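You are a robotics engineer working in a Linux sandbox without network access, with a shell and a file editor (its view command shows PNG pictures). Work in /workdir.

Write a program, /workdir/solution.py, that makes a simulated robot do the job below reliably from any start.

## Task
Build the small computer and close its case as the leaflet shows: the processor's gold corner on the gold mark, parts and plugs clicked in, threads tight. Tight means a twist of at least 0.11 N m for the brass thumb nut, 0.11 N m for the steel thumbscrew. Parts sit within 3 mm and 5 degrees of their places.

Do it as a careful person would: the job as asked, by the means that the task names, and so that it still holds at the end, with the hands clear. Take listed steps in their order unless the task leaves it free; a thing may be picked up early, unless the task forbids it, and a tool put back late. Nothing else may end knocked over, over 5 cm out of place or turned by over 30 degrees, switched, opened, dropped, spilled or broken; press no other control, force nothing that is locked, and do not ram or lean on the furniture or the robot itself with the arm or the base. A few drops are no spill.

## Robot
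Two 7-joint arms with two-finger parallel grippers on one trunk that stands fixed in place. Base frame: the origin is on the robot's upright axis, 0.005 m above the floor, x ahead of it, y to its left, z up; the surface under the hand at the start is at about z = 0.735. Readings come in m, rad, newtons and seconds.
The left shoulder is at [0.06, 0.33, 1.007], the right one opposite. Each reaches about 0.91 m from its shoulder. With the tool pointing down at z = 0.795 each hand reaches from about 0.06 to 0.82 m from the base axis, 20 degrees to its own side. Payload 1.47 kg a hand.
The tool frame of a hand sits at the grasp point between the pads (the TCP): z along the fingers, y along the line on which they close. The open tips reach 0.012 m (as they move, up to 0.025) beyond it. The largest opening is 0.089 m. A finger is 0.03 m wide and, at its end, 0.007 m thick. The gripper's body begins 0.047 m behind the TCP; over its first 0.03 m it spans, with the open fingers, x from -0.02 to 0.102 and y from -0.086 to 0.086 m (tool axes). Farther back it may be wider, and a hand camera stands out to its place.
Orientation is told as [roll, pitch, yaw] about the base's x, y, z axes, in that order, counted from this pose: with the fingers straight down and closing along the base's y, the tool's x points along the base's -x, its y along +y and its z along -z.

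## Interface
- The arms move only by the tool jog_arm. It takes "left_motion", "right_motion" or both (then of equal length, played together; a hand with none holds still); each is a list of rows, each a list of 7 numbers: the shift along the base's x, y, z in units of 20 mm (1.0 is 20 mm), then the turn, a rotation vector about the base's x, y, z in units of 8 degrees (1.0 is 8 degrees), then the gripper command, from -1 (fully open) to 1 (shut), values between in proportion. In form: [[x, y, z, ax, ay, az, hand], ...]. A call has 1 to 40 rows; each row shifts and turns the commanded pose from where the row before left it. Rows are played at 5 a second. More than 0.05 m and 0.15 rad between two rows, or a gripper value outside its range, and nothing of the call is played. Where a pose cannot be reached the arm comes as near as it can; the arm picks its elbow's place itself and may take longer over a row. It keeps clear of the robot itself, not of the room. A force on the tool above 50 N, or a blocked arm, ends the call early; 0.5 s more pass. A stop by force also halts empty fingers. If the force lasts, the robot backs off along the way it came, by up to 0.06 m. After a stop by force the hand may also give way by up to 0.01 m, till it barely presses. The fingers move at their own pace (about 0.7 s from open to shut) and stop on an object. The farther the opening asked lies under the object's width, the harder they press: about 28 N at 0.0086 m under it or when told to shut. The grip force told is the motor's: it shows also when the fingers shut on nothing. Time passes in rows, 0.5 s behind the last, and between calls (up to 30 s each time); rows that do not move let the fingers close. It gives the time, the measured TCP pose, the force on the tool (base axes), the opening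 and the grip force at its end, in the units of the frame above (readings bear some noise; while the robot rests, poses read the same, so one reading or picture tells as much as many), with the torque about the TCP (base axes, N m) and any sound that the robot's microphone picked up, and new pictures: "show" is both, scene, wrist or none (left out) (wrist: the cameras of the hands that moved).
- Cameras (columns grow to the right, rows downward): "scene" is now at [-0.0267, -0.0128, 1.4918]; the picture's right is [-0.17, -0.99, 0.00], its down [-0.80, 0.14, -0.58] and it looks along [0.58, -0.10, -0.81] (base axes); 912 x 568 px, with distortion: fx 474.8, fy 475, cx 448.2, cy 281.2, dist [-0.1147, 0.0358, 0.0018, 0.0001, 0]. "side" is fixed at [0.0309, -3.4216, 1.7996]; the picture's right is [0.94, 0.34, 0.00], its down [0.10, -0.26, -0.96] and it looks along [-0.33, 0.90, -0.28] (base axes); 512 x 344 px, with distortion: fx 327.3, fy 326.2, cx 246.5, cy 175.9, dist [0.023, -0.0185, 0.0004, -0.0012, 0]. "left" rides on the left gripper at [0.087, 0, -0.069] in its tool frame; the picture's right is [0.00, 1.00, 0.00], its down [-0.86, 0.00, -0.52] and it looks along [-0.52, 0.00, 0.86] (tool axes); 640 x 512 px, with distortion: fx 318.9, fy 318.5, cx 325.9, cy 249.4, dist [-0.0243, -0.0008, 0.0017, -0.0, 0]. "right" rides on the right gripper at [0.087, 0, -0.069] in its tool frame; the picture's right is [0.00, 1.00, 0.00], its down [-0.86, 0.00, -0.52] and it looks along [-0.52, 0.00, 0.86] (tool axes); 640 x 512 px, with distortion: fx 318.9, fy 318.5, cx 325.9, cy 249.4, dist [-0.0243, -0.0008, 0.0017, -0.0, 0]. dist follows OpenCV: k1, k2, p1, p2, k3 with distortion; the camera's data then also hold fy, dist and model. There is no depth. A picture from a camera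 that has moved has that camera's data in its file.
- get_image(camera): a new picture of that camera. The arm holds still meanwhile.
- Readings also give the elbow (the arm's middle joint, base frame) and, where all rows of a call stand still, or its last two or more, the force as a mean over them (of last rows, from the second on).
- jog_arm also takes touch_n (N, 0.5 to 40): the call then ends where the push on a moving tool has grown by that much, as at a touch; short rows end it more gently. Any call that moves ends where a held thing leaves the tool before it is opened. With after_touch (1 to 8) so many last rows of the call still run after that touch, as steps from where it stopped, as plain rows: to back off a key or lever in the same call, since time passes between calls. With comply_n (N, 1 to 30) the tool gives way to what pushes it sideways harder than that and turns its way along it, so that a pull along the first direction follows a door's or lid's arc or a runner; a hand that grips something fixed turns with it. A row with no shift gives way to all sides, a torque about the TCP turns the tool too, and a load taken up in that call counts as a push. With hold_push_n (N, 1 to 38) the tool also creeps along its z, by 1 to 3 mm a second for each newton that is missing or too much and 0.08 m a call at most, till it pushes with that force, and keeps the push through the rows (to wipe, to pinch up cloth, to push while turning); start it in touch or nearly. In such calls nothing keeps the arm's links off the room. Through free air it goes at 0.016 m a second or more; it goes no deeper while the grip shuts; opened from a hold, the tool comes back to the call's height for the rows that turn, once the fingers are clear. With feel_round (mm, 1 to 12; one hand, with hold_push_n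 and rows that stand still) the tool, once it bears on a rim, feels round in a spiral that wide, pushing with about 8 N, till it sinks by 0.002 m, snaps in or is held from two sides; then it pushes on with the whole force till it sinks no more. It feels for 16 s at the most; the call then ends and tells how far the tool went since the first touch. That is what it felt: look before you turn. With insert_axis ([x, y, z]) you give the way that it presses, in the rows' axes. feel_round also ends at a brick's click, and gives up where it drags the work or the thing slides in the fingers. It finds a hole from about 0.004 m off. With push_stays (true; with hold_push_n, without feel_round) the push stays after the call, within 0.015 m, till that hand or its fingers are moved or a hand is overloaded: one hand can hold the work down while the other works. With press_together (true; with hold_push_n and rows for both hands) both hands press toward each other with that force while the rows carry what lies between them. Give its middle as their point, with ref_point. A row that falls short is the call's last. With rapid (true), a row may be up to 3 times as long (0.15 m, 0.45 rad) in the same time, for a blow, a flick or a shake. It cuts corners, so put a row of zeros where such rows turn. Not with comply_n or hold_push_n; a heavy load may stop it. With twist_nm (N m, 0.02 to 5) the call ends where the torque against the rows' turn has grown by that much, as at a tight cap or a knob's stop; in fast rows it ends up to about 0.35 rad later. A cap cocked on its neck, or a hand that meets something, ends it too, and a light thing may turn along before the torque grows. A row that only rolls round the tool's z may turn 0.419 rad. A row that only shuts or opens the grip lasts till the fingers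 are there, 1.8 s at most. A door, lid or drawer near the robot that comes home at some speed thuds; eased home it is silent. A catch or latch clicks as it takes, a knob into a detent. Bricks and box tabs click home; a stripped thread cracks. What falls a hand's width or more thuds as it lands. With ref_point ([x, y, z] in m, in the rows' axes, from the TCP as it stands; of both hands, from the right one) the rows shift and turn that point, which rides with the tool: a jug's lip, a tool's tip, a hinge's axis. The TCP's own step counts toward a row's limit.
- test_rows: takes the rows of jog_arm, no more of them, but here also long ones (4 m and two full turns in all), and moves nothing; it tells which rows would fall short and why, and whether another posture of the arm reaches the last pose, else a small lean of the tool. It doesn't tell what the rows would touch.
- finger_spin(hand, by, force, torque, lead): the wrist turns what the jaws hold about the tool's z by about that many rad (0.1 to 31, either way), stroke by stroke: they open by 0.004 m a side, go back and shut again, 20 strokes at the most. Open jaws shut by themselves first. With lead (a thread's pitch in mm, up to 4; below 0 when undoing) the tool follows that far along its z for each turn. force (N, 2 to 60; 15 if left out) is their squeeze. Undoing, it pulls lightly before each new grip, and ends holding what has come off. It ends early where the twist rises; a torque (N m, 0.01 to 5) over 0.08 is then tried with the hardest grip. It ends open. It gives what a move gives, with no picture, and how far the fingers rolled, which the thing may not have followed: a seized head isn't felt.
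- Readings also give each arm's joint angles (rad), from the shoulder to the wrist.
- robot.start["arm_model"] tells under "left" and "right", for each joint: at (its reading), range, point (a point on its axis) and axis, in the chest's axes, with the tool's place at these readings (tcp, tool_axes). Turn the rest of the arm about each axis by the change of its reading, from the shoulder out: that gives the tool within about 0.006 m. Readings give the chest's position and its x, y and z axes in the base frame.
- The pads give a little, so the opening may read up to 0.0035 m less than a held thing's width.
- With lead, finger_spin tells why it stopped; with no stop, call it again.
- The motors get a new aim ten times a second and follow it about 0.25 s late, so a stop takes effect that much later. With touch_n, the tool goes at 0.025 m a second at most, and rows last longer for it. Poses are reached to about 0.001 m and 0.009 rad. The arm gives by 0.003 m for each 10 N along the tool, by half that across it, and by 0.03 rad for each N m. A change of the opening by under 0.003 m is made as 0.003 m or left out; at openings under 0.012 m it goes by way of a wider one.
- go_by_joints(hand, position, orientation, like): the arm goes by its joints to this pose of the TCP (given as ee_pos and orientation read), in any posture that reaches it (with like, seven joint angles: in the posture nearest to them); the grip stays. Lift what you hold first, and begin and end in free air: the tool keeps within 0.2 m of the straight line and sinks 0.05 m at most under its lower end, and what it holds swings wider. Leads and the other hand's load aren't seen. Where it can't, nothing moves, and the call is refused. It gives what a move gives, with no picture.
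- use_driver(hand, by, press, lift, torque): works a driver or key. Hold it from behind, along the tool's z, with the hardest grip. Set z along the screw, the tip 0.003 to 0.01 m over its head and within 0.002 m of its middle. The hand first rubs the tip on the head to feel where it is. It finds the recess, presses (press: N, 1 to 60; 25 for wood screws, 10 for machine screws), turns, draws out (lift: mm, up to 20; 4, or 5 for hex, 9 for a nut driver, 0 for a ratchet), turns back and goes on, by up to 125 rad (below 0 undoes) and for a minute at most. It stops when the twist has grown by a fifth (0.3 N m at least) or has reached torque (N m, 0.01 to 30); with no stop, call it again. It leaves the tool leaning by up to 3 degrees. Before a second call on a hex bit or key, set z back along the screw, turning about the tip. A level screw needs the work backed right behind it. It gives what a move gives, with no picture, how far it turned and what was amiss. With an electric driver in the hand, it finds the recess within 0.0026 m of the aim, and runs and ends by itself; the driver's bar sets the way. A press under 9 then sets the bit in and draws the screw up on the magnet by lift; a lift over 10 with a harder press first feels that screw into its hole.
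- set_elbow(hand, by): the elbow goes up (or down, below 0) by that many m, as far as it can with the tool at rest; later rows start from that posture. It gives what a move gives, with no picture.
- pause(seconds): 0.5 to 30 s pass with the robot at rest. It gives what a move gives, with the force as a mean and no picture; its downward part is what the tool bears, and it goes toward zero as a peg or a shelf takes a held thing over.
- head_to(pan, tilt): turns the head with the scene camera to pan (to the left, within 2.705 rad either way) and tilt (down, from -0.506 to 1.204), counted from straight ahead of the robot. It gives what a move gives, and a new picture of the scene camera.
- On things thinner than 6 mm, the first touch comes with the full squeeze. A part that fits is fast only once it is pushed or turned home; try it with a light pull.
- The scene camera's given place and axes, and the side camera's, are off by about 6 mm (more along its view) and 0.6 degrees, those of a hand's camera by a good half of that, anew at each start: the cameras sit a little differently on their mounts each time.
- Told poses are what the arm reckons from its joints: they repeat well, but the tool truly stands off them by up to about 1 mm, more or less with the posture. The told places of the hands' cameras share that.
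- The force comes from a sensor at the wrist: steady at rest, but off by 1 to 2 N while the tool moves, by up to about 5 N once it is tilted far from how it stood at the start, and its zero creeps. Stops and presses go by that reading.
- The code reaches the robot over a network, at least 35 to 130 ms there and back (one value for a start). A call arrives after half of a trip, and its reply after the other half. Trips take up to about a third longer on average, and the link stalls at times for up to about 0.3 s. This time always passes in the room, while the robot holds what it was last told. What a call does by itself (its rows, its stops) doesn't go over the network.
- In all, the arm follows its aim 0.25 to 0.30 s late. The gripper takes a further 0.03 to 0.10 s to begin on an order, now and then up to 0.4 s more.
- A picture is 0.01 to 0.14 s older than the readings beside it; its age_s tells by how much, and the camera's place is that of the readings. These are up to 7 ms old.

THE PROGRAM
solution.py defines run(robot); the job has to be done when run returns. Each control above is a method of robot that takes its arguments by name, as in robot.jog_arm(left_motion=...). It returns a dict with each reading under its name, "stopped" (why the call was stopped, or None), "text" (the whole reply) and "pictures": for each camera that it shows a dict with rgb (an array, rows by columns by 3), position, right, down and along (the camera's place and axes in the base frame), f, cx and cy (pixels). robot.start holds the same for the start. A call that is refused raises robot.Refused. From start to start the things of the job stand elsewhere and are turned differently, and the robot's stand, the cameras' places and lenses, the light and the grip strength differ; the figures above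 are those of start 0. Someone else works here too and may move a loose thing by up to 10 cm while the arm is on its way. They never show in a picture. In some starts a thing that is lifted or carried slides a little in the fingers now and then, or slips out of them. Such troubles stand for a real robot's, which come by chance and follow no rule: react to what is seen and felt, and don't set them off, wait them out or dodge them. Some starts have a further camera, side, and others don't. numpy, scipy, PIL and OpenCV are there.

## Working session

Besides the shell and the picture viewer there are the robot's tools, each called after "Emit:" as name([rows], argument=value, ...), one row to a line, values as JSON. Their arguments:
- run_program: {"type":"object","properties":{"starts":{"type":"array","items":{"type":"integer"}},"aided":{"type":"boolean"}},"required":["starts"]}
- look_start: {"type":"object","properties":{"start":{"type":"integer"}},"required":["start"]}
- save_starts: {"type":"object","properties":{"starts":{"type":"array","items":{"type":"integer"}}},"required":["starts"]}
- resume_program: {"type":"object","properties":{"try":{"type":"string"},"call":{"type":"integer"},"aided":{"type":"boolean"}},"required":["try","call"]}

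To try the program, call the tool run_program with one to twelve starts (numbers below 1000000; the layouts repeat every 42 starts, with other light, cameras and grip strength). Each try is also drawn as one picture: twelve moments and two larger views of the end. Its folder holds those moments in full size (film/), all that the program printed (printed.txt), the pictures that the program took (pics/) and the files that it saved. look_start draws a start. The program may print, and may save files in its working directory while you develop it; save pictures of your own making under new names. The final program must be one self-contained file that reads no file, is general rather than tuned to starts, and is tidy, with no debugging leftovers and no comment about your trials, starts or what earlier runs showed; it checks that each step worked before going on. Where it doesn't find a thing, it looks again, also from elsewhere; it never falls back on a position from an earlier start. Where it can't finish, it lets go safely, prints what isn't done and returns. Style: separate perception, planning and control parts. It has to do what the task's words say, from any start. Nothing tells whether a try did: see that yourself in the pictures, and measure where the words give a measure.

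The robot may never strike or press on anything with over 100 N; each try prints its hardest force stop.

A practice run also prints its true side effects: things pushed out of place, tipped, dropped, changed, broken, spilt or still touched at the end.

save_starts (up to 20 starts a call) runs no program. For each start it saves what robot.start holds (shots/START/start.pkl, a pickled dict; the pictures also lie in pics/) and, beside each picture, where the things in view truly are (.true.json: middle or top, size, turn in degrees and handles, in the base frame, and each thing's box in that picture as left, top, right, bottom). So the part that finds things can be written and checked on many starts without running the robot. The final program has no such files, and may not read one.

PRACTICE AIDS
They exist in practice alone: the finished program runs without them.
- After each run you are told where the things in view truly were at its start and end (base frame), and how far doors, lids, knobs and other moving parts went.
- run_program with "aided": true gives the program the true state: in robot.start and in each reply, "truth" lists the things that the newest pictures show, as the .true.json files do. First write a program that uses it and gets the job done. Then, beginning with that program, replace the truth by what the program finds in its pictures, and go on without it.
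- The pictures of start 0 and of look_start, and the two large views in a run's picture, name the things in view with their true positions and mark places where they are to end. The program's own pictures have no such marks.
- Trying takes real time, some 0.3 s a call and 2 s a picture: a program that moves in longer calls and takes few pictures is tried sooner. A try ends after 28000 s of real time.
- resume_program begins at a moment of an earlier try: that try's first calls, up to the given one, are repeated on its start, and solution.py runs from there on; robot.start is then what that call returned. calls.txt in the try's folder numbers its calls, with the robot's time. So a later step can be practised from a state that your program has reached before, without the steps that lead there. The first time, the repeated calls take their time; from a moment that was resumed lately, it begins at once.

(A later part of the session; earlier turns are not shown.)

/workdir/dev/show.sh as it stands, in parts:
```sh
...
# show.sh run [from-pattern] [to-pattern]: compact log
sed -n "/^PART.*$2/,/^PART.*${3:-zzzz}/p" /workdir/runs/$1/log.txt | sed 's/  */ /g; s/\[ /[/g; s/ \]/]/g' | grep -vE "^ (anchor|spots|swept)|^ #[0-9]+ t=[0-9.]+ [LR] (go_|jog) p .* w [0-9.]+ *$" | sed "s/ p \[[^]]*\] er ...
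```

Emit:
run_program(starts=[12,13,14,15,16,17,18,19,20,21])

```text
start 12: the program ran to its end; ended at 544 s after 362 calls; force stops 0; side effects: none; picture: runs/016_start12/film.png
truly, at the start (base frame, m): black case hood middle [0.492, -0.406, 0.81], turned -5.0 degrees; square processor middle [0.395, 0.131, 0.752], turned -99.0 degrees; low fan cooler middle [0.428, 0.25, 0.754], turned 68.0 degrees; blue memory module middle [0.674, 0.451, 0.756], turned -81.0 degrees; blue memory module middle [0.68, 0.414, 0.756], turned -81.0 degrees; green network card middle [0.689, 0.366, 0.777], turned -81.0 degrees; red sound card middle [0.696, 0.32, 0.777], turned -81.0 degrees; solid-state disk middle [0.504, 0.435, 0.789], turned -97.0 degrees; solid-state disk middle [0.464, 0.44, 0.789], turned -97.0 degrees; solid-state disk middle [0.425, 0.446, 0.789], turned -97.0 degrees; clock cell middle [0.386, 0.075, 0.748], turned -99.0 degrees; brass thumb nut middle [0.494, -0.241, 0.741], turned 97.0 degrees; brass thumb nut middle [0.338, -0.199, 0.741], turned 55.0 degrees; orange heat sink middle [0.561, 0.241, 0.744], turned -124.0 degrees; white case fan middle [0.658, 0.224, 0.746], turned 106.0 degrees; black power plug middle [0.583, -0.167, 0.785], turned 81.0 degrees
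truly, at the end (base frame, m): black case hood middle [0.492, -0.406, 0.81], turned -5.0 degrees; square processor middle [0.395, 0.131, 0.752], turned -100.0 degrees; low fan cooler middle [0.428, 0.25, 0.754], turned 68.0 degrees; blue memory module middle [0.674, 0.451, 0.756], turned -81.0 degrees; blue memory module middle [0.68, 0.414, 0.756], turned -81.0 degrees; green network card middle [0.689, 0.366, 0.777], turned -81.0 degrees; red sound card middle [0.696, 0.32, 0.777], turned -81.0 degrees; solid-state disk middle [0.504, 0.435, 0.789], turned -97.0 degrees; solid-state disk middle [0.464, 0.44, 0.789], turned -97.0 degrees; solid-state disk middle [0.425, 0.446, 0.789], turned -97.0 degrees; clock cell middle [0.478, 0.075, 0.761], turned -100.0 degrees; brass thumb nut middle [0.494, -0.241, 0.741], turned 97.0 degrees; brass thumb nut middle [0.338, -0.199, 0.741], turned 55.0 degrees; orange heat sink middle [0.561, 0.241, 0.744], turned -124.0 degrees; white case fan middle [0.658, 0.224, 0.746], turned 106.0 degrees; black power plug middle [0.564, -0.067, 0.766], turned 81.0 degrees

start 13: the program ran to its end; ended at 270 s after 148 calls; force stops 0; side effects: none; picture: runs/016_start13/film.png
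truly, at the start (base frame, m): black case hood middle [0.553, -0.321, 0.823], turned -79.0 degrees; square processor middle [0.332, 0.189, 0.766], turned -79.0 degrees; low fan cooler middle [0.319, 0.298, 0.767], turned -40.0 degrees; blue memory module middle [0.509, 0.559, 0.769], turned -77.0 degrees; blue memory module middle [0.517, 0.522, 0.769], turned -77.0 degrees; green network card middle [0.53, 0.474, 0.79], turned -77.0 degrees; red sound card middle [0.541, 0.43, 0.79], turned -77.0 degrees; solid-state disk middle [0.381, 0.469, 0.802], turned -87.0 degrees; solid-state disk middle [0.342, 0.467, 0.802], turned -87.0 degrees; solid-state disk middle [0.302, 0.465, 0.802], turned -87.0 degrees; clock cell middle [0.343, 0.133, 0.761], turned -79.0 degrees; brass thumb nut middle [0.357, -0.19, 0.755], turned 167.0 degrees; brass thumb nut middle [0.38, -0.116, 0.755], turned -92.0 degrees; orange heat sink middle [0.662, 0.301, 0.757], turned 140.0 degrees; white case fan middle [0.451, 0.302, 0.76], turned -2.0 degrees; black power plug middle [0.61, -0.069, 0.799], turned 102.0 degrees
truly, at the end (base frame, m): black case hood middle [0.553, -0.321, 0.823], turned -79.0 degrees; square processor middle [0.332, 0.189, 0.766], turned -79.0 degrees; low fan cooler middle [0.319, 0.298, 0.767], turned -40.0 degrees; green network card middle [0.53, 0.474, 0.79], turned -77.0 degrees; red sound card middle [0.541, 0.43, 0.79], turned -77.0 degrees; solid-state disk middle [0.381, 0.469, 0.802], turned -87.0 degrees; solid-state disk middle [0.342, 0.467, 0.802], turned -87.0 degrees; solid-state disk middle [0.302, 0.465, 0.802], turned -87.0 degrees; clock cell middle [0.423, 0.116, 0.773], turned 103.0 degrees; brass thumb nut middle [0.357,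 -0.19, 0.755], turned 167.0 degrees; brass thumb nut middle [0.38, -0.116, 0.755], turned -92.0 degrees; white case fan middle [0.451, 0.302, 0.76], turned -2.0 degrees; red data plug middle [0.476, -0.002, 0.78], turned 101.0 degrees; steel thumbscrew middle [0.381, -0.27, 0.756], turned -74.0 degrees; disk holder middle [0.342, 0.467, 0.762], turned -87.0 degrees; card holder middle [0.524, 0.493, 0.761], turned -77.0 degrees
FAILED power plug Failed('it was not found')

start 14: the program ran to its end; ended at 183 s after 104 calls; force stops 0; side effects: mini data plug is still touched; mini data lead is still touched; picture: runs/016_start14/film.png
truly, at the start (base frame, m): black case hood middle [0.536, -0.454, 0.821], turned 163.0 degrees; square processor middle [0.451, 0.088, 0.763], turned -104.0 degrees; low fan cooler middle [0.524, 0.24, 0.765], turned -99.0 degrees; blue memory module middle [0.812, 0.373, 0.767], turned -95.0 degrees; blue memory module middle [0.809, 0.335, 0.767], turned -95.0 degrees; green network card middle [0.807, 0.286, 0.788], turned -95.0 degrees; red sound card middle [0.803, 0.24, 0.788], turned -95.0 degrees; solid-state disk middle [0.646, 0.341, 0.8], turned -91.0 degrees; solid-state disk middle [0.606, 0.342, 0.8], turned -91.0 degrees; solid-state disk middle [0.566, 0.342, 0.8], turned -91.0 degrees; clock cell middle [0.437, 0.033, 0.759], turned -104.0 degrees; brass thumb nut middle [0.6, 0.207, 0.752], turned 135.0 degrees; brass thumb nut middle [0.351, -0.279, 0.752], turned 152.0 degrees; orange heat sink middle [0.548, 0.467, 0.755], turned 26.0 degrees; white case fan middle [0.687, 0.149, 0.757], turned -35.0 degrees; black power plug middle [0.613, -0.225, 0.797], turned 76.0 degrees
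truly, at the end (base frame, m): black case hood middle [0.536, -0.454, 0.821], turned 163.0 degrees; square processor middle [0.451, 0.088, 0.763], turned -104.0 degrees; low fan cooler middle [0.524, 0.24, 0.765], turned -99.0 degrees; red sound card middle [0.803, 0.24, 0.788], turned -95.0 degrees; solid-state disk middle [0.646, 0.341, 0.8], turned -91.0 degrees; solid-state disk middle [0.606, 0.342, 0.8], turned -91.0 degrees; solid-state disk middle [0.566, 0.342, 0.8], turned -91.0 degrees; clock cell middle [0.529, 0.024, 0.771], turned -104.0 degrees; brass thumb nut middle [0.6, 0.207, 0.752], turned 135.0 degrees; brass thumb nut middle [0.351, -0.279, 0.752], turned 152.0 degrees; white case fan middle [0.687, 0.149, 0.757], turned -35.0 degrees; black power plug middle [0.613, -0.225, 0.797], turned 76.0 degrees; red data plug middle [0.517, -0.123, 0.804], turned 75.0 degrees; steel thumbscrew middle [0.452, -0.03, 0.754], turned 105.0 degrees; steel thumbscrew middle [0.372, -0.223, 0.754], turned -8.0 degrees; red data lead middle [0.539, -0.121, 0.814]
FAILED data plug Failed('the left hand was stopped on its way')

start 15: the program ran to its end; ended at 439 s after 255 calls; force stops 0; side effects: none; picture: runs/016_start15/film.png
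truly, at the start (base frame, m): black case hood middle [0.613, -0.439, 0.813], turned -22.0 degrees; square processor middle [0.378, 0.053, 0.755], turned -80.0 degrees; low fan cooler middle [0.417, 0.287, 0.757], turned -82.0 degrees; blue memory module middle [0.563, 0.403, 0.759], turned -79.0 degrees; blue memory module middle [0.57, 0.366, 0.759], turned -79.0 degrees; green network card middle [0.58, 0.318, 0.78], turned -80.0 degrees; red sound card middle [0.589, 0.273, 0.78], turned -80.0 degrees; solid-state disk middle [0.387, 0.422, 0.792], turned -63.0 degrees; solid-state disk middle [0.352, 0.404, 0.792], turned -63.0 degrees; solid-state disk middle [0.316, 0.386, 0.792], turned -63.0 degrees; clock cell middle [0.387, -0.003, 0.75], turned -80.0 degrees; brass thumb nut middle [0.456, -0.114, 0.744], turned 1.0 degrees; brass thumb nut middle [0.647, 0.205, 0.744], turned -141.0 degrees; orange heat sink middle [0.432, 0.186, 0.747], turned -5.0 degrees; white case fan middle [0.485, 0.47, 0.749], turned -7.0 degrees; black power plug middle [0.653, -0.167, 0.788], turned 100.0 degrees
truly, at the end (base frame, m): black case hood middle [0.613, -0.439, 0.813], turned -22.0 degrees; square processor middle [0.378, 0.053, 0.755], turned -80.0 degrees; low fan cooler middle [0.417, 0.287, 0.757], turned -82.0 degrees; green network card middle [0.58, 0.318, 0.78], turned -80.0 degrees; red sound card middle [0.589, 0.273, 0.78], turned -80.0 degrees; solid-state disk middle [0.387, 0.422, 0.792], turned -63.0 degrees; solid-state disk middle [0.352, 0.404, 0.792], turned -63.0 degrees; solid-state disk middle [0.316, 0.386, 0.792], turned -63.0 degrees; clock cell middle [0.475, 0.027, 0.763], turned -80.0 degrees; brass thumb nut middle [0.456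, -0.114, 0.744], turned 1.0 degrees; brass thumb nut middle [0.647, 0.205, 0.744], turned -141.0 degrees; white case fan middle [0.485, 0.47, 0.749], turned -7.0 degrees; black power plug middle [0.6, -0.107, 0.781], turned 100.0 degrees; red data plug middle [0.521, -0.094, 0.769], turned 98.0 degrees; steel thumbscrew middle [0.422, -0.25, 0.745], turned -131.0 degrees; disk holder middle [0.352, 0.404, 0.752], turned -63.0 degrees
FAILED power plug Failed('the fingers met something')

start 16: the program ran to its end; ended at 190 s after 95 calls; force stops 0; side effects: mini data plug is still touched; picture: runs/016_start16/film.png
truly, at the start (base frame, m): black case hood middle [0.561, -0.414, 0.812], turned -109.0 degrees; square processor middle [0.337, 0.128, 0.754], turned -98.0 degrees; low fan cooler middle [0.398, 0.274, 0.756], turned -13.0 degrees; blue memory module middle [0.566, 0.44, 0.758], turned -96.0 degrees; blue memory module middle [0.562, 0.402, 0.758], turned -96.0 degrees; green network card middle [0.558, 0.353, 0.779], turned -96.0 degrees; red sound card middle [0.553, 0.308, 0.779], turned -96.0 degrees; solid-state disk middle [0.426, 0.427, 0.791], turned -100.0 degrees; solid-state disk middle [0.386, 0.434, 0.791], turned -100.0 degrees; solid-state disk middle [0.347, 0.441, 0.791], turned -100.0 degrees; clock cell middle [0.33, 0.072, 0.75], turned -98.0 degrees; brass thumb nut middle [0.551, 0.234, 0.743], turned -153.0 degrees; brass thumb nut middle [0.247, 0.015, 0.74], turned 60.0 degrees; orange heat sink middle [0.659, 0.195, 0.746], turned -142.0 degrees; white case fan middle [0.465, 0.216, 0.766], turned -90.0 degrees; black power plug middle [0.526, -0.166, 0.787], turned 82.0 degrees
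truly, at the end (base frame, m): black case hood middle [0.561, -0.414, 0.812], turned -109.0 degrees; square processor middle [0.337, 0.128, 0.754], turned -98.0 degrees; low fan cooler middle [0.398, 0.274, 0.756], turned -13.0 degrees; blue memory module middle [0.566, 0.44, 0.758], turned -96.0 degrees; blue memory module middle [0.562, 0.402, 0.758], turned -96.0 degrees; green network card middle [0.558, 0.353, 0.779], turned -96.0 degrees; red sound card middle [0.553, 0.308, 0.779], turned -96.0 degrees; solid-state disk middle [0.426, 0.427, 0.791], turned -100.0 degrees; solid-state disk middle [0.386, 0.434, 0.791], turned -100.0 degrees; solid-state disk middle [0.347, 0.441, 0.791], turned -100.0 degrees; clock cell middle [0.414, 0.072, 0.762], turned -97.0 degrees; brass thumb nut middle [0.247, 0.015, 0.74], turned 60.0 degrees; orange heat sink middle [0.659, 0.195, 0.746], turned -142.0 degrees; black power plug middle [0.526, -0.166, 0.787], turned 82.0 degrees; red data plug middle [0.422, -0.114, 0.812], turned 82.0 degrees; steel thumbscrew middle [0.286, 0.075, 0.745], turned -95.0 degrees
FAILED data plug Failed('the right arm has no free way')

start 17: the program ran to its end; ended at 174 s after 95 calls; force stops 0; side effects: mini data plug is still touched; picture: runs/016_start17/film.png
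truly, at the start (base frame, m): black case hood middle [0.43, -0.405, 0.811], turned -77.0 degrees; square processor middle [0.272, 0.099, 0.753], turned -88.0 degrees; low fan cooler middle [0.369, 0.239, 0.755], turned -177.0 degrees; blue memory module middle [0.49, 0.432, 0.757], turned -90.0 degrees; blue memory module middle [0.49, 0.394, 0.757], turned -90.0 degrees; green network card middle [0.491, 0.345, 0.778], turned -91.0 degrees; red sound card middle [0.491, 0.299, 0.778], turned -91.0 degrees; solid-state disk middle [0.37, 0.414, 0.79], turned -94.0 degrees; solid-state disk middle [0.33, 0.417, 0.79], turned -94.0 degrees; solid-state disk middle [0.29, 0.419, 0.79], turned -94.0 degrees; clock cell middle [0.274, 0.042, 0.749], turned -88.0 degrees; brass thumb nut middle [0.29, 0.225, 0.742], turned 61.0 degrees; brass thumb nut middle [0.249, -0.053, 0.743], turned -7.0 degrees; orange heat sink middle [0.293, 0.325, 0.745], turned 142.0 degrees; white case fan middle [0.606, 0.287, 0.747], turned -64.0 degrees; black power plug middle [0.513, -0.157, 0.786], turned 92.0 degrees
truly, at the end (base frame, m): black case hood middle [0.43, -0.405, 0.811], turned -77.0 degrees; low fan cooler middle [0.369, 0.239, 0.755], turned -177.0 degrees; blue memory module middle [0.49, 0.432, 0.757], turned -90.0 degrees; blue memory module middle [0.49, 0.394, 0.757], turned -90.0 degrees; green network card middle [0.491, 0.345, 0.778], turned -91.0 degrees; red sound card middle [0.491, 0.299, 0.778], turned -91.0 degrees; solid-state disk middle [0.37, 0.414, 0.79], turned -94.0 degrees; solid-state disk middle [0.33, 0.417, 0.79], turned -94.0 degrees; solid-state disk middle [0.29, 0.419, 0.79], turned -94.0 degrees; brass thumb nut middle [0.249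, -0.053, 0.743], turned -7.0 degrees; white case fan middle [0.606, 0.287, 0.747], turned -64.0 degrees; black power plug middle [0.513, -0.157, 0.786], turned 92.0 degrees; red data plug middle [0.401, -0.12, 0.809], turned 91.0 degrees; steel thumbscrew middle [0.221, -0.001, 0.744], turned 6.0 degrees; red data lead middle [0.416, -0.085, 0.805]; black power lead middle [0.51, -0.105, 0.791]
FAILED data plug Failed('the right arm has no free way')

start 18: the program ran to its end; ended at 407 s after 241 calls; force stops 0; side effects: none; picture: runs/016_start18/film.png
truly, at the start (base frame, m): black case hood middle [0.383, -0.519, 0.808], turned 79.0 degrees; square processor middle [0.376, 0.067, 0.751], turned -99.0 degrees; low fan cooler middle [0.452, 0.24, 0.752], turned -99.0 degrees; blue memory module middle [0.628, 0.384, 0.754], turned -97.0 degrees; blue memory module middle [0.623, 0.346, 0.754], turned -97.0 degrees; green network card middle [0.619, 0.297, 0.775], turned -97.0 degrees; red sound card middle [0.613, 0.252, 0.775], turned -97.0 degrees; solid-state disk middle [0.493, 0.35, 0.787], turned -93.0 degrees; solid-state disk middle [0.453, 0.353, 0.787], turned -93.0 degrees; solid-state disk middle [0.413, 0.355, 0.787], turned -93.0 degrees; clock cell middle [0.367, 0.01, 0.746], turned -99.0 degrees; brass thumb nut middle [0.407, 0.123, 0.739], turned -46.0 degrees; brass thumb nut middle [0.346, 0.122, 0.739], turned -121.0 degrees; orange heat sink middle [0.421, 0.177, 0.742], turned -78.0 degrees; white case fan middle [0.609, 0.163, 0.745], turned 26.0 degrees; black power plug middle [0.567, -0.229, 0.784], turned 81.0 degrees
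truly, at the end (base frame, m): black case hood middle [0.383, -0.519, 0.808], turned 79.0 degrees; low fan cooler middle [0.452, 0.24, 0.752], turned -99.0 degrees; green network card middle [0.619, 0.297, 0.775], turned -97.0 degrees; red sound card middle [0.613, 0.252, 0.775], turned -97.0 degrees; solid-state disk middle [0.493, 0.35, 0.787], turned -93.0 degrees; clock cell middle [0.46, 0.012, 0.761], turned 81.0 degrees; orange heat sink middle [0.421, 0.177, 0.742], turned -78.0 degrees; white case fan middle [0.609, 0.163, 0.745], turned 26.0 degrees; black power plug middle [0.547, -0.13, 0.765], turned 81.0 degrees; red data plug middle [0.466, -0.118, 0.764], turned 81.0 degrees; steel thumbscrew middle [0.282, -0.27, 0.741], turned -112.0 degrees; steel thumbscrew middle [0.381, -0.145, 0.741], turned -70.0 degrees; disk holder middle [0.453, 0.353, 0.747], turned -93.0 degrees

start 19: the program ran to its end; ended at 267 s after 146 calls; force stops 0; side effects: none; picture: runs/016_start19/film.png
truly, at the start (base frame, m): black case hood middle [0.374, -0.446, 0.806], turned -90.0 degrees; square processor middle [0.277, 0.055, 0.749], turned -91.0 degrees; low fan cooler middle [0.259, 0.184, 0.75], turned 10.0 degrees; blue memory module middle [0.566, 0.367, 0.752], turned -93.0 degrees; blue memory module middle [0.564, 0.329, 0.752], turned -93.0 degrees; green network card middle [0.563, 0.28, 0.773], turned -93.0 degrees; red sound card middle [0.56, 0.234, 0.773], turned -93.0 degrees; solid-state disk middle [0.426, 0.351, 0.785], turned -96.0 degrees; solid-state disk middle [0.386, 0.355, 0.785], turned -96.0 degrees; solid-state disk middle [0.347, 0.359, 0.785], turned -96.0 degrees; clock cell middle [0.276, -0.002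, 0.744], turned -91.0 degrees; brass thumb nut middle [0.208, 0.02, 0.737], turned 121.0 degrees; brass thumb nut middle [0.537, -0.329, 0.737], turned 0.0 degrees; orange heat sink middle [0.314, 0.445, 0.74], turned -88.0 degrees; white case fan middle [0.385, 0.205, 0.743], turned 14.0 degrees; black power plug middle [0.494, -0.207, 0.782], turned 90.0 degrees
truly, at the end (base frame, m): black case hood middle [0.374, -0.446, 0.806], turned -90.0 degrees; square processor middle [0.277, 0.055, 0.749], turned -91.0 degrees; low fan cooler middle [0.259, 0.184, 0.75], turned 10.0 degrees; blue memory module middle [0.566, 0.367, 0.752], turned -93.0 degrees; blue memory module middle [0.564, 0.329, 0.752], turned -93.0 degrees; green network card middle [0.563, 0.28, 0.773], turned -93.0 degrees; red sound card middle [0.56, 0.234, 0.773], turned -93.0 degrees; solid-state disk middle [0.426, 0.351, 0.785], turned -96.0 degrees; solid-state disk middle [0.386, 0.355, 0.785], turned -96.0 degrees; solid-state disk middle [0.347, 0.359, 0.785], turned -96.0 degrees; clock cell middle [0.352, 0.015, 0.756], turned 90.0 degrees; brass thumb nut middle [0.208, 0.02, 0.737], turned 121.0 degrees; brass thumb nut middle [0.537, -0.329, 0.737], turned 0.0 degrees; orange heat sink middle [0.314, 0.445, 0.74], turned -88.0 degrees; white case fan middle [0.385, 0.205, 0.743], turned 14.0 degrees; black power plug middle [0.494, -0.207, 0.782], turned 90.0 degrees
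FAILED power plug Failed('the fingers have no room to take it')

start 20: the program ran to its end; ended at 360 s after 189 calls; force stops 0; side effects: mini main plug is still touched; mini main lead is still touched; picture: runs/016_start20/film.png
truly, at the start (base frame, m): black case hood middle [0.556, -0.423, 0.811], turned 172.0 degrees; square processor middle [0.326, 0.063, 0.754], turned -87.0 degrees; low fan cooler middle [0.34, 0.255, 0.755], turned -114.0 degrees; blue memory module middle [0.504, 0.399, 0.757], turned -73.0 degrees; blue memory module middle [0.515, 0.363, 0.757], turned -73.0 degrees; green network card middle [0.531, 0.316, 0.778], turned -73.0 degrees; red sound card middle [0.544, 0.272, 0.778], turned -73.0 degrees; solid-state disk middle [0.394, 0.372, 0.79], turned -87.0 degrees; solid-state disk middle [0.354, 0.37, 0.79], turned -87.0 degrees; solid-state disk middle [0.314, 0.368, 0.79], turned -87.0 degrees; clock cell middle [0.329, 0.006, 0.749], turned -87.0 degrees; brass thumb nut middle [0.319, -0.29, 0.742], turned -49.0 degrees; brass thumb nut middle [0.297, -0.03, 0.744], turned -79.0 degrees; orange heat sink middle [0.654, 0.189, 0.745], turned -157.0 degrees; white case fan middle [0.311, 0.15, 0.748], turned 22.0 degrees; black power plug middle [0.573, -0.187, 0.787], turned 93.0 degrees
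truly, at the end (base frame, m): black case hood middle [0.556, -0.423, 0.811], turned 172.0 degrees; square processor middle [0.326, 0.063, 0.754], turned -87.0 degrees; low fan cooler middle [0.34, 0.255, 0.755], turned -114.0 degrees; blue memory module middle [0.504, 0.399, 0.757], turned -73.0 degrees; blue memory module middle [0.515, 0.363, 0.757], turned -73.0 degrees; green network card middle [0.531, 0.316, 0.778], turned -73.0 degrees; red sound card middle [0.544, 0.272, 0.778], turned -73.0 degrees; solid-state disk middle [0.394, 0.372, 0.79], turned -87.0 degrees; solid-state disk middle [0.354, 0.37, 0.79], turned -87.0 degrees; solid-state disk middle [0.314, 0.368, 0.79], turned -87.0 degrees; clock cell middle [0.419, 0.026, 0.761], turned -87.0 degrees; brass thumb nut middle [0.319, -0.29, 0.742], turned -49.0 degrees; brass thumb nut middle [0.297, -0.03, 0.744], turned -79.0 degrees; orange heat sink middle [0.654, 0.189, 0.745], turned -157.0 degrees; white case fan middle [0.311, 0.15, 0.748], turned 22.0 degrees; black power plug middle [0.532, -0.093, 0.782], turned 93.0 degrees
FAILED power plug Failed('it did not go into its seat')

start 21: the program ran to its end; ended at 416 s after 268 calls; force stops 0; side effects: none; picture: runs/016_start21/film.png
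truly, at the start (base frame, m): black case hood middle [0.712, -0.374, 0.822], turned -65.0 degrees; square processor middle [0.39, 0.08, 0.764], turned -78.0 degrees; low fan cooler middle [0.447, 0.289, 0.766], turned -177.0 degrees; blue memory module middle [0.546, 0.463, 0.768], turned -68.0 degrees; blue memory module middle [0.561, 0.428, 0.768], turned -68.0 degrees; green network card middle [0.581, 0.384, 0.789], turned -68.0 degrees; red sound card middle [0.598, 0.341, 0.789], turned -68.0 degrees; solid-state disk middle [0.425, 0.452, 0.801], turned -89.0 degrees; solid-state disk middle [0.385, 0.451, 0.801], turned -89.0 degrees; solid-state disk middle [0.345, 0.451, 0.801], turned -89.0 degrees; clock cell middle [0.402, 0.024, 0.76], turned -78.0 degrees; brass thumb nut middle [0.403, -0.142, 0.753], turned 4.0 degrees; brass thumb nut middle [0.439, 0.011, 0.754], turned 39.0 degrees; orange heat sink middle [0.702, 0.21, 0.756], turned 142.0 degrees; white case fan middle [0.359, 0.182, 0.758], turned 49.0 degrees; black power plug middle [0.675, -0.127, 0.797], turned 102.0 degrees
truly, at the end (base frame, m): black case hood middle [0.712, -0.374, 0.822], turned -65.0 degrees; square processor middle [0.39, 0.08, 0.764], turned -78.0 degrees; low fan cooler middle [0.447, 0.289, 0.766], turned -177.0 degrees; blue memory module middle [0.546, 0.463, 0.768], turned -68.0 degrees; green network card middle [0.581, 0.384, 0.789], turned -68.0 degrees; red sound card middle [0.598, 0.341, 0.789], turned -68.0 degrees; solid-state disk middle [0.425, 0.452, 0.801], turned -89.0 degrees; solid-state disk middle [0.385, 0.451, 0.801], turned -89.0 degrees; solid-state disk middle [0.345, 0.451, 0.801], turned -89.0 degrees; clock cell middle [0.488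, 0.059, 0.772], turned 102.0 degrees; brass thumb nut middle [0.403, -0.142, 0.753], turned 4.0 degrees; brass thumb nut middle [0.439, 0.011, 0.754], turned 39.0 degrees; white case fan middle [0.359, 0.182, 0.758], turned 49.0 degrees; red data plug middle [0.54, -0.06, 0.778], turned 103.0 degrees; steel thumbscrew middle [0.329, 0.065, 0.755], turned 55.0 degrees; steel thumbscrew middle [0.464, -0.335, 0.755], turned -121.0 degrees
FAILED power plug Failed('the fingers have no room to take it')
```

```bash
cd /workdir && for i in 12 13 14 15 16 17 18 19 20 21; do echo "== $i"; grep -E "PART|FAILED|  pick|hand over|ROLL|FELT|RESULT|'snap|'pop|thud" runs/016_start$i/log.txt | sed -E "s/.*(#[0-9]+).*heard': ('[a-z, ]*').*/\1\2/; s/(pick [a-z]* [0-9]* cost [0-9.]*).*/\1/; s/(hand over [0-9]*).*/\1/; s/(FELT|RESULT) [a-z ]*/\1/; s/solution.Failed: //; s/ cpu [0-9]*//" | tr '\n' ' ' | sed 's/PART/\n/g; s/  */ /g' | cut -c1-600; echo; done
```

```text
== 12

 clock cell pick right 0 cost 0.04 ROLL 1 ROLL 2 ROLL 3 ROLL 4 ROLL 5 ROLL 6 ROLL 7 ROLL 8 ROLL 9 ROLL 10 ROLL 11 ROLL 12 ROLL 13 ROLL 14 ROLL 15 ROLL 16 ROLL 17 #212'snap' FELT[-0.1 1. 2.2 0.1 0.3 -0.1] RESULT[0.2 1.5 1.2 0. 1.5 0.4] 
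 data plug pick right 7 cost 6.41 hand over 0 #262'snap' FELT[-0.4 -0. 0.3 -0.2 -0.7 -0.4] RESULT[-1.2 -0.3 0.2 -1.4 -0.2 -2.5] 
 power plug pick right 6 cost 6.11 hand over 0 FAILED <run_path>.Failed: it did not go into its seat #352'snap' FELT[ 0.2 -0.9 -0.2 -0.1 -0.6 0.5] RESULT[-0.5 0.3 -0.6 2.2 0.6 1. ] 

== 13

 clock cell pick right 1 cost 0.05 #70'snap' FELT[-0.1 -0.7 0.2 0.2 -0.4 0.3] RESULT[ 0. -0.4 -0.4 0. 0. 0.3] 
 data plug pick right 6 cost 6.67 hand over 0 #113'snap' FELT[ 1. -0.1 0.7 -0. -0.1 -0.2] RESULT[ 0.7 1.1 0.4 3.2 0.5 -0.8] 
 power plug FAILED <run_path>.Failed: the fingers have no room to take it FAILED <run_path>.Failed: it was not found 

== 14

 clock cell pick right 0 cost 0.04 #71'snap' FELT[-0.2 -0.3 0.2 1. -0.6 0.1] RESULT[ 0.2 -0.1 0.1 -0. -2.3 0.4] 
 data plug pick right 6 cost 6.27 hand over 1 FAILED <run_path>.Failed: the left hand was stopped on its way FAILED <run_path>.Failed: the left hand was stopped on its way 

== 15

 clock cell pick right 0 cost 0.05 ROLL 1 ROLL 2 ROLL 3 ROLL 4 ROLL 5 #112'snap' FELT[-0.1 1.1 -1.3 -0. -0.1 0. ] RESULT[ 0.3 -1.6 0.4 -0. -2.3 0.8] 
 data plug pick right 6 cost 6.64 hand over 3 #158'snap' FELT[-0.1 0.1 0.5 0.3 -0.4 -0.3] RESULT[-0.1 -0.1 0.5 0.3 -0.5 -0. ] 
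 power plug pick right 6 cost 6.59 hand over 0 FELT[ 0.3 -0.2 -0.1 -0.6 -0.4 0.1] RESULT[ 0.1 -0.7 -0.3 0.8 -0.1 -0. ] FAILED <run_path>.Failed: it is not fast in its seat pick right 0 cost 0.93 FAILED <run_path>.Failed: the fingers met something 

== 16

 clock cell pick right 0 cost 0.05 #73'snap' FELT[-0.4 0.7 0.3 0.3 0.1 -0.1] RESULT[ 0.1 0. 1. -0. 0.2 -0.2] 
 data plug pick left 7 cost 6.61 hand over 3 FAILED <run_path>.Failed: the right arm has no free way hand over 3 FAILED <run_path>.Failed: the right arm has no free way 

== 17

 clock cell pick right 0 cost 0.06 #71'snap' FELT[-0.5 -0.2 -0.1 0.1 0.4 -0.1] RESULT[ 0.1 -0.5 -0. 0. 0.6 0.1] 
 data plug pick left 6 cost 6.77 hand over 3 FAILED <run_path>.Failed: the right arm has no free way hand over 3 FAILED <run_path>.Failed: the right arm has no free way 

== 18

 clock cell pick right 0 cost 0.05 ROLL 1 ROLL 2 ROLL 3 ROLL 4 ROLL 5 ROLL 6 ROLL 7 #120'snap' FELT[-0.4 -0.5 2.6 -0.3 -0.1 0. ] RESULT[0.1 0.8 2.4 0. 0.1 0.2] 
 data plug pick right 7 cost 6.52 hand over 1 #164'snap' FELT[-0.4 -0.1 -0.1 -0.2 -0.7 0.1] RESULT[-0.2 0.4 0.7 0.2 -0.3 0.3] 
 power plug pick right 6 cost 6.19 hand over 0 #230'snap' FELT[-0.4 -0.1 0.3 -0.9 0.1 0.1] RESULT[-0.4 -0.3 0. 1.4 -0.6 -0.1] 

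== 19

 clock cell pick left 1 cost 0.08 #79'snap' FELT[-0.7 0.4 0.2 -0.7 -0.2 0.2] RESULT[ 0.4 1.2 -0.8 -0. -1.1 1. ] 
 data plug pick right 6 cost 7.03 hand over 3 #131'snap' FELT[-0.3 -0.1 0. -0.3 -0.7 0. ] RESULT[-0.6 1.2 0.4 2.9 0. 0. ] 
 power plug FAILED <run_path>.Failed: the fingers have no room to take it FAILED <run_path>.Failed: the fingers have no room to take it 

== 20

 clock cell pick right 0 cost 0.06 #64'snap' FELT[-0.2 1.5 0.2 0.5 -0.2 0.2] RESULT[-0.1 -0.3 0.4 0. 0.4 0.7] 
 data plug pick right 6 cost 6.74 hand over 3 #110'snap' FELT[-0. -0.1 0.6 -0.5 0.3 -0. ] RESULT[ 1.2 -0.3 0.4 -0.4 0.1 0.7] 
 power plug pick right 6 cost 6.62 hand over 0 FAILED <run_path>.Failed: it did not go into its seat FAILED <run_path>.Failed: it did not go into its seat 

== 21

 clock cell pick right 0 cost 0.05 ROLL 1 ROLL 2 ROLL 3 ROLL 4 ROLL 5 ROLL 6 ROLL 7 ROLL 8 ROLL 9 ROLL 10 ROLL 11 ROLL 12 ROLL 13 ROLL 14 ROLL 15 ROLL 16 #211'snap' FELT[-0.7 -0.6 -0.3 0.3 0.9 -0.2] RESULT[ 0.2 1.2 0.3 -0. 0.1 -0.5] 
 data plug pick right 6 cost 6.61 hand over 3 #256'snap' FELT[ 0.3 0.1 0.4 -0.3 -0.7 -0. ] RESULT[ 0.1 0.4 0.4 0.6 -1.5 -2.5] 
 power plug FAILED <run_path>.Failed: the fingers have no room to take it FAILED <run_path>.Failed: the fingers have no room to take it 
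```

```bash
cd /workdir && f(){ sed -n '/PART clock/,/PART data/p' runs/016_start$1/log.txt; }; f 18 | sed -n '/ROLL 6/,$p' | cut -c1-170; for i in 12 21 15; do echo == $i; f $i | grep -E "ROLL|pressed 17|True" | tr '\n' ' ' | sed 's/ROLL/\n/g; s/  */ /g; s/pressed//g; s/False//g' | cut -c1-150; done
```

```text
  ROLL 6
      #111 t=191.8 R jog  p [458.8   8.9 788.9] err [-0.5  0.3  0.8] F [-0.5 -0.1  0.1] w 12.2  
      #112 t=192.7 R jog  p [460.8  12.  788.3] err [0.4 0.  0.9] F [-0.3 -0.5 -0.3] w 12.2  
      #113 t=193.9 R jog  p [461.   12.1 788.6] err [0.6 0.1 1.2] F [-0.2 -0.3  0. ] w 3.0  
      #114 t=195.1 R jog  p [460.    9.9 793. ] err [-0.   0.5  1.6] F [ 0.  -0.2 -0.4] w 3.0  
      #115 t=196.5 R jog  p [459.3   9.3 788.9] err [0.7 1.5 2.4] F [1.  2.1 1.3] w 3.0  
    pressed 7 [1.6 2.2 1.5] sank 4.1 over floor 1.9 False
      #116 t=197.8 R jog  p [459.2   9.3 788.9] err [1.2 1.4 5.3] F [0.9 0.2 6.5] w 3.0  
    pressed 7 [1.5 0.3 6.7] sank 0.0 over floor 1.9 False
      #117 t=199.0 R jog  p [459.3   9.5 788.8] err [1.6 2.7 8.4] F [ 0.3  0.4 11.1] w 3.0  
    pressed 12 [ 0.9  0.5 11.3] sank 0.1 over floor 1.8 False
      #118 t=200.2 R jog  p [459.4   9.5 788.8] err [ 2.6  3.6 12. ] F [-1.2 -0.3 17.6] w 3.0  
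    pressed 17 [-0.6 -0.2 17.8] sank -0.0 over floor 1.8 False
      #119 t=201.6 R jog  p [459.2   9.8 789.7] err [-0.2  0.3  0.9] F [ 1.1 -0.9 -0.4] w 3.0  
  ROLL 7
      #120 t=202.6 R jog  p [459.1  10.1 790. ] err [-0.3  0.6  1.2] F [-0.2 -0.5 -0.2] w 12.2  {'heard': 'snap'}
      #121 t=203.4 R jog  p [460.9  11.8 788.2] err [ 0.5 -0.2  0.8] F [-0.2 -0.2 -0.4] w 12.2  
      #122 t=204.5 R jog  p [460.4  11.9 788.8] err [-0.  -0.1  1.4] F [-0.4 -1.   1.2] w 3.0  
      #123 t=205.7 R jog  p [459.5   9.1 790. ] err [-0.5 -0.3 -1.4] F [ 0.2 -0.9 -7.1] w 3.0  
      #124 t=207.0 R jog  p [459.5   9.2 790. ] err [-0.   0.1  0. ] F [-0.8 -3.  -3.9] w 3.0  
  FELT clock cell [-0.4 -0.5  2.6 -0.3 -0.1  0. ]
      #125 t=208.6 R jog  p [459.6   9.3 790.2] err [0.1 0.2 0.2] F [-0.4 -0.4 -0.2] w 20.9  
      #126 t=210.4 R jog  p [458.6   9.7 831.2] err [-0.9  0.6  1.2] F [-0.1 -0.4  0.2] w 20.9  
    anchor 0.61 1198 [ 0.12 -0.18 -0.17 -0.06 -0.01 -0.02] 0.71 1721 [-0.19 -0.04 -0.02  0.05 -0.07  0.03]
    follow clock cell near 0.83 far 0.84 c 0.48 n 87 moved [0.25 0.78 2.41 0.02 0.15 0.21]
  RESULT clock cell [0.1 0.8 2.4 0.  0.1 0.2]
      #129 t=214.2 L go_  p [ 399.8  340.3 1130.6] err [-0.2  0.3  0.6] F [ 0.4  0.4 -0.5] w 0.0  
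PART data plug cpu 51
== 12
 
 1 
 2  17 [-0.2 -0.2 15.9] sank -0.0 over floor 1.5  
 3  17 [-0.8 -1. 17.2] sank 0.0 over floor 1.7  
 4  17 [ 1.1 0.6 15.6] sank 0.0 over floor 2.7  
 5  17 [-0.1 -0.4 17.3] sank 0.0 over floor 2.3  
 6  17 [-0.6 0.6 17.7] sank -0.0 over floor 1.7  
 7  17 [-0.6 0.3 16.3] sank 0.0 over floor 1.7  
 8  17 [ 0.8 0.2 15.6] sank 0.1 over floor 1.7  
 9  17 [-1.3 -0.1 18.1] sank -0.0 over floor 2.2  
 10  17 [-0.1 -0.4 17. ] sank -0.0 over floor 2.2  
 11  17 [-0.3 0.3 17.2] sank 0.2 over floor 1.1  
 12  17 [-1.4 -0.7 17.5] sank 0.1 over floor 1.6  
 13  17 [ 0. -0.2 17.1] sank -0.0 over floor 1.3  
 14  17 [-0.1 -0.3 16.3] sank 0.1 over floor 1.3  
 15  17 [ 0.1 -0.3 16.4] sank -0.0 over floor 1.7  
 16  17 [ 0.4 1.5 15.6] sank 0.1 over floor 2.1  
 17  12 [1.8 1.5 6.6] sank 3.0 over floor 2.8 True 
== 21
 
 1 
 2  17 [-0.2 -0.4 17.4] sank -0.0 over floor 1.4  
 3  17 [-0.9 -0.6 17.5] sank 0.1 over floor 1.3  
 4  17 [ 0.4 -0.7 17.3] sank 0.1 over floor 1.5  
 5  17 [-0.4 -0.6 16.9] sank 0.2 over floor 2.1  
 6  17 [-0.3 -0.6 16.9] sank 0.2 over floor 0.8  
 7  17 [-0.7 -0.6 16.8] sank -0.2 over floor 2.3  
 8  17 [-1.3 -0.7 17. ] sank 0.0 over floor 1.4  
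 9  17 [-0.1 0.2 16.9] sank 0.2 over floor 0.7  
 10  17 [-0.5 0.3 16.1] sank 0.2 over floor 1.9  
 11  17 [ 0.8 0.2 16.5] sank 0.1 over floor 1.3  
 12  17 [-0.9 -0.4 17.4] sank 0.1 over floor 1.1  
 13  17 [ 0.1 -0.7 17.1] sank 0.0 over floor 2.0  
 14  17 [-0.6 -0.2 16.5] sank 0.0 over floor 2.1  
 15  17 [-0.5 -0.2 16.3] sank 0.0 over floor 1.6  
 16  17 [ 0.7 0.9 11.8] sank 3.6 over floor -0.1 True 
== 15
 
 1 
 2  17 [ 0.4 0.4 16.8] sank 0.1 over floor 4.5  
 3  17 [ 0.9 0.3 16.8] sank 0.2 over floor 0.0  
 4  17 [ 1.8 1. 14.8] sank 0.2 over floor 0.5  
 5  12 [3. 1.6 7.4] sank 1.7 over floor 0.4 True 
```

```bash
cd /workdir && f(){ sed -n '/PART clock/,/PART data/p' runs/016_start$1/log.txt; }; for i in 13 14 16 17 19 20; do echo -n "== $i"; f $i | grep -E "down|pressed" | tr '\n' ' ' | sed 's/  */ /g; s/pressed//g; s/False//g; s/over floor [-0-9.]*//g' | cut -c1-350; echo; done
```

```text
== 13 down? [ 0.11 -0.92 7.96 -0.21 -0.01 -0.21] down? [-0.29 -0.57 5.76 0.08 0.05 0.2 ]  7 [ 0.5 -1.6 5. ] sank 1.8    7 [ 1. -0.1 5.6] sank 0.5    12 [2.7 2.6 5.8] sank 3.3  True 

== 14 down? [-0.09 -0.62 8.05 0.1 0.12 -0.15] down? [-0.31 -0.34 6.05 -0.64 0.01 0.31]  7 [-0.3 -1.1 6.2] sank 0.5    12 [1.9 0.6 9.2] sank 1.3    7 [ 0.9 -0.5 6.5] sank -0.0    12 [-0.1 0.1 11.2] sank 0.5    17 [ 2.9 1.7 11.2] sank 3.6  True 

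== 16 down? [-0.57 1.08 7.03 -0.15 -0.13 0.09] down? [-0.73 0.99 6.53 0.48 0.39 0.04] down? [-0.73 0.92 6.63 0.37 0.39 -0.08] down? [-0.74 0.73 6.43 0.25 0.27 0.04]  7 [0.5 1.6 3.9] sank 0.9    12 [3.5 3.3 5. ] sank 4.0  True 

== 17 down? [ 0.36 0.29 5.6 -0. 0.09 -0.12]  7 [1. 0.9 4.1] sank 1.1    7 [0.9 1.1 4.4] sank 0.8    12 [1.1 2.4 5.1] sank 3.7  True 

== 19 down? [ 0.55 -0.53 8.36 -0.03 0.08 -0.24] down? [ 0.54 -0.48 6.86 -0.26 -0.21 0.28] down? [ 0.68 -0.33 6.16 -0.03 -0.27 0.05]  7 [0.7 0.5 6.6] sank 0.4    12 [ 1.3 -0.9 8.1] sank 1.2    7 [-0.6 0.3 6.2] sank -0.0    12 [ 0.5 -0.1 10.9] sank 0.8    17 [ 2.4 -2.7 8.1] sank 3.6  True 

== 20 down? [ 0.21 1.61 2.3 0.12 -0.16 -0.01]  7 [0.6 0.4 7. ] sank 0.0    12 [0.1 1.4 8.5] sank 2.1  True 
```

```bash
cd /workdir && f(){ sed -n "/PART $2/,\$p" runs/016_start$1/log.txt | sed -n '/  seat/,$p' | sed 's/  */ /g; s/ t=[0-9.]*//; s/jog //' ; }; f 15 power | head -70 | cut -c1-130
```

```text
 seat cost 0.05 open 28.5 [ 599.2 -79.1 792.4 180. 0.1 -170.3]
 #189 R go_ p [ 399.6 -430.1 1129.8] err [-0.4 -0.1 -0.2] F [ 0.3 -0.3 0.2] w 40.8 
 #190 L {'touch_n': 7} p [599.5 -80.1 810.7] err [ 0.3 -1. 0.9] F [ 0. -3.8 0. ] w 10.8 
 #191 R p [ 399.8 -430.3 1129.8] err [-0.2 -0.3 -0.2] F [ 0.2 -0.2 0. ] w 0.0 
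 #192 R go_ p [ 571. -429.8 1014.6] err [ 0.1 0.3 -0.3] F [-0.1 -0.3 -0.2] w 0.0 
 #193 R go_ p [ 507.6 -164.2 896.9] err [-0.3 0.2 -0.5] F [-0.2 -0.8 0.1] w 0.0 
 anchor 0.51 1565 [-0.52 1.76 0.55 0.11 -0.19 -0.21] 0.62 1919 [ 0.36 -0.76 0.26 -0.05 -0.11 -0.1 ]
 follow power plug near 0.51 far 0.51 c 0.56 n 323 moved [ 1.16 0.61 -0.9 -0.26 0.24 -0.79]
 over seat [-0.08 -1.03 18.82 0.36 0.44 0.77]
 #196 L p [601.1 -80.5 804.9] err [ 0.9 -1.2 1.9] F [-0.3 -3.2 0.3] w 10.8 
 #197 L {'touch_n': 3} p [601.4 -80.5 800.6] err [ 1.2 -1.2 14. ] F [-0.5 -3.1 0.4] w 10.8 stopped in row 7 (left hand): TOUCH 
 down? [ 1.27 -1.43 9.06 -0.11 -0.42 -0.03]
 #198 L p [598.7 -78.8 797.4] err [-0.7 -0.2 -0.1] F [ 0.1 -2.7 2.9] w 10.8 
 wiggled 0.6 [-1.76 0.98 5.82 0.37 0.55 -0.26]
 #199 L p [598.7 -78.8 797.4] err [0. 0. 0.] F [ 0.1 -2.6 2.9] w 10.8 
 #200 L {'touch_n': 3} p [597.9 -78.5 797.4] err [-0.8 0.3 8.8] F [ 0. -3.2 0.2] w 10.8 stopped in row 3 (left hand): TOUCH 
 down? [-2.57 1.45 5.82 0.43 0.66 -0.26]
 #201 L p [597.9 -78.4 797.3] err [ 1.5 -1.3 6. ] F [ 0.1 -2.3 7.1] w 10.8 
 pressed 7 [0.4 0.9 6.8] sank 0.1 over floor 0.2 False
 #202 L p [597.9 -78.2 797.3] err [ 2.2 -2.9 10.6] F [-0.4 -2.8 12.8] w 10.8 
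 pressed 12 [-0.1 0.4 12.5] sank 0.0 over floor 0.2 False
 #203 L p [597.9 -78.4 797.3] err [ 3.2 -4.3 14.6] F [ 1.8 -5. 15.4] w 10.8 
 pressed 17 [ 2.1 -1.8 15.1] sank -0.0 over floor 0.2 False
 #204 L p [597.8 -78.5 797.1] err [ 3.8 -4.9 19.5] F [-2.9 -2.3 23.8] w 10.8 
 pressed 22 [-2.6 0.9 23.5] sank 0.2 over floor 0.0 False
 #205 L p [597. -78.4 797.3] err [-0.8 0.1 0.2] F [ 0.5 -3.3 0.8] w 10.8 
 #206 L p [597.9 -79.2 797.2] err [ 0. -1.1 2.9] F [ 0.4 -3.3 4. ] w 10.8 
 wiggled 0.6 [-2.17 0.32 5.65 -0.27 -0.13 0.08]
 #207 L p [598. -79.4 797.1] err [-0.7 -0.6 -0.1] F [ 0. -3.1 1. ] w 10.8 
 down? [-2.1 0.21 5.55 -0.1 -0.13 -0.03]
 #208 L p [597.9 -79.1 797.2] err [ 0.5 -1.7 5.4] F [ 0.2 -3.5 6.5] w 10.8 
 pressed 7 [ 0.5 -0.3 6.2] sank -0.1 over floor 0.1 False
 #209 L p [598.2 -78.9 797. ] err [ 1.9 -2.5 10.1] F [ 0.5 -3.5 11.7] w 10.8 
 pressed 12 [ 0.8 -0.3 11.4] sank 0.2 over floor -0.1 False
 #210 L p [597.7 -78.9 797.2] err [-0.5 -0. 0.2] F [ 0.1 -2.9 1. ] w 10.8 
 #211 L p [598.4 -78.9 797.1] err [ 0.5 -0.8 3. ] F [-0.1 -2.4 4.3] w 10.8 
 wiggled 1.2 [-1.62 0.61 5.55 -0.16 -0.13 0.2 ]
 #212 L p [598.3 -79.3 797.1] err [-0.4 -0.5 0. ] F [ 0.1 -3.1 0.2] w 10.8 
 down? [-1.79 0.31 5.55 -0.04 -0.13 0.2 ]
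 #213 L p [598.3 -79.1 797.1] err [ 1. -1.9 6.1] F [-0.3 -3.5 7.1] w 10.8 
 pressed 7 [ 0. -0.3 6.8] sank 0.0 over floor 0.0 False
 #214 L p [598.4 -79.2 797.1] err [ 2.4 -2.7 10.6] F [ 1.8 -4.4 10.9] w 10.8 
 pressed 12 [ 2.1 -1.2 10.6] sank 0.0 over floor 0.0 False
 #215 L p [598.5 -79.1 797. ] err [ 3. -3.6 15.3] F [ 0.2 -3.2 17.3] w 10.8 
 pressed 17 [ 0.5 0. 17. ] sank 0.1 over floor -0.1 False
 #216 L p [598.1 -78.6 797. ] err [-0.4 0.5 -0. ] F [ 0. -3. 0.5] w 10.8 
 #217 L p [598.1 -78.8 797. ] err [ 1. -1.3 5.9] F [ 0.6 -3.4 5.7] w 10.8 
 pressed 7 [ 0.9 -0.2 5.4] sank -0.0 over floor 6.0 False
 #218 L p [598.2 -78.6 797. ] err [ 2.1 -2.5 11.4] F [-0.7 -3.2 13.1] w 10.8 
 pressed 12 [-0.4 0. 12.8] sank 0.0 over floor 6.0 False
 #219 L p [598.4 -78.6 796.8] err [ 3.6 -3.2 14.9] F [ 0.9 -3.5 16.8] w 10.8 
 pressed 17 [ 1.2 -0.3 16.5] sank 0.2 over floor 5.8 False
 #220 L p [599. -78.6 795.3] err [ 4.8 -4.4 17.9] F [ 0.8 -3.7 19.8] w 10.8 
 pressed 22 [ 1.1 -0.5 19.5] sank 1.5 over floor 4.3 False
 #221 L p [599.2 -78.8 795. ] err [ 5. -5. 19.4] F [ 1.1 -4.7 20.8] w 11.2 
 pressed 22 [ 1.4 -1.5 20.5] sank 0.3 over floor 4.0 False
 #222 L p [599.7 -78.9 793.3] err [ 6.5 -5.6 22.7] F [ 2.6 -5. 24.5] w 11.2 
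 pressed 27 [ 2.9 -1.8 24.2] sank 1.7 over floor 2.3 False
 #223 L p [599.9 -79. 792.8] err [ 5.9 -5.6 23.6] F [ 0.4 -4.4 26. ] w 11.2 
 pressed 27 [ 0.7 -1.2 25.7] sank 0.5 over floor 1.8 False
 #224 L p [599.9 -79.1 792.7] err [ 7.3 -6.2 28.6] F [-0.3 -2.2 32.1] w 11.2 
 pressed 32 [ 0. 1. 31.8] sank 0.1 over floor 1.7 False
 #225 L p [600. -79.3 792.6] err [ 8.4 -8.2 33.2] F [-2.3 -2.2 38. ] w 11.2 
 pressed 37 [-2. 1. 37.7] sank 0.1 over floor 1.6 False
 #226 L p [599.9 -79.2 791.4] err [10.4 -9.2 36.5] F [-1.2 -1.3 0.7] w 10.8 stopped in row 4 (left hand): the arm was blocked 
 pressed 42 [-0.9 1.9 0.4] sank 1.2 over floor 0.4 False
 #227 L p [600.3 -79.1 791.4] err [ 0.4 0.1 -0. ] F [-0.4 -0.5 1.8] w 10.8 
 FELT power plug [ 0.3 -0.2 -0.1 -0.6 -0.4 0.1]
 #228 L p [600.1 -79.5 791.4] err [ 0.2 -0.3 0. ] F [-0.5 -1.9 -0.2] w 29.1 
 #229 L {'touch_n': 7} p [580.6 -82.3 793.8] err [ 0.4 0.2 -0.5] F [ 0.1 -1.2 -0.2] w 29.1 
```

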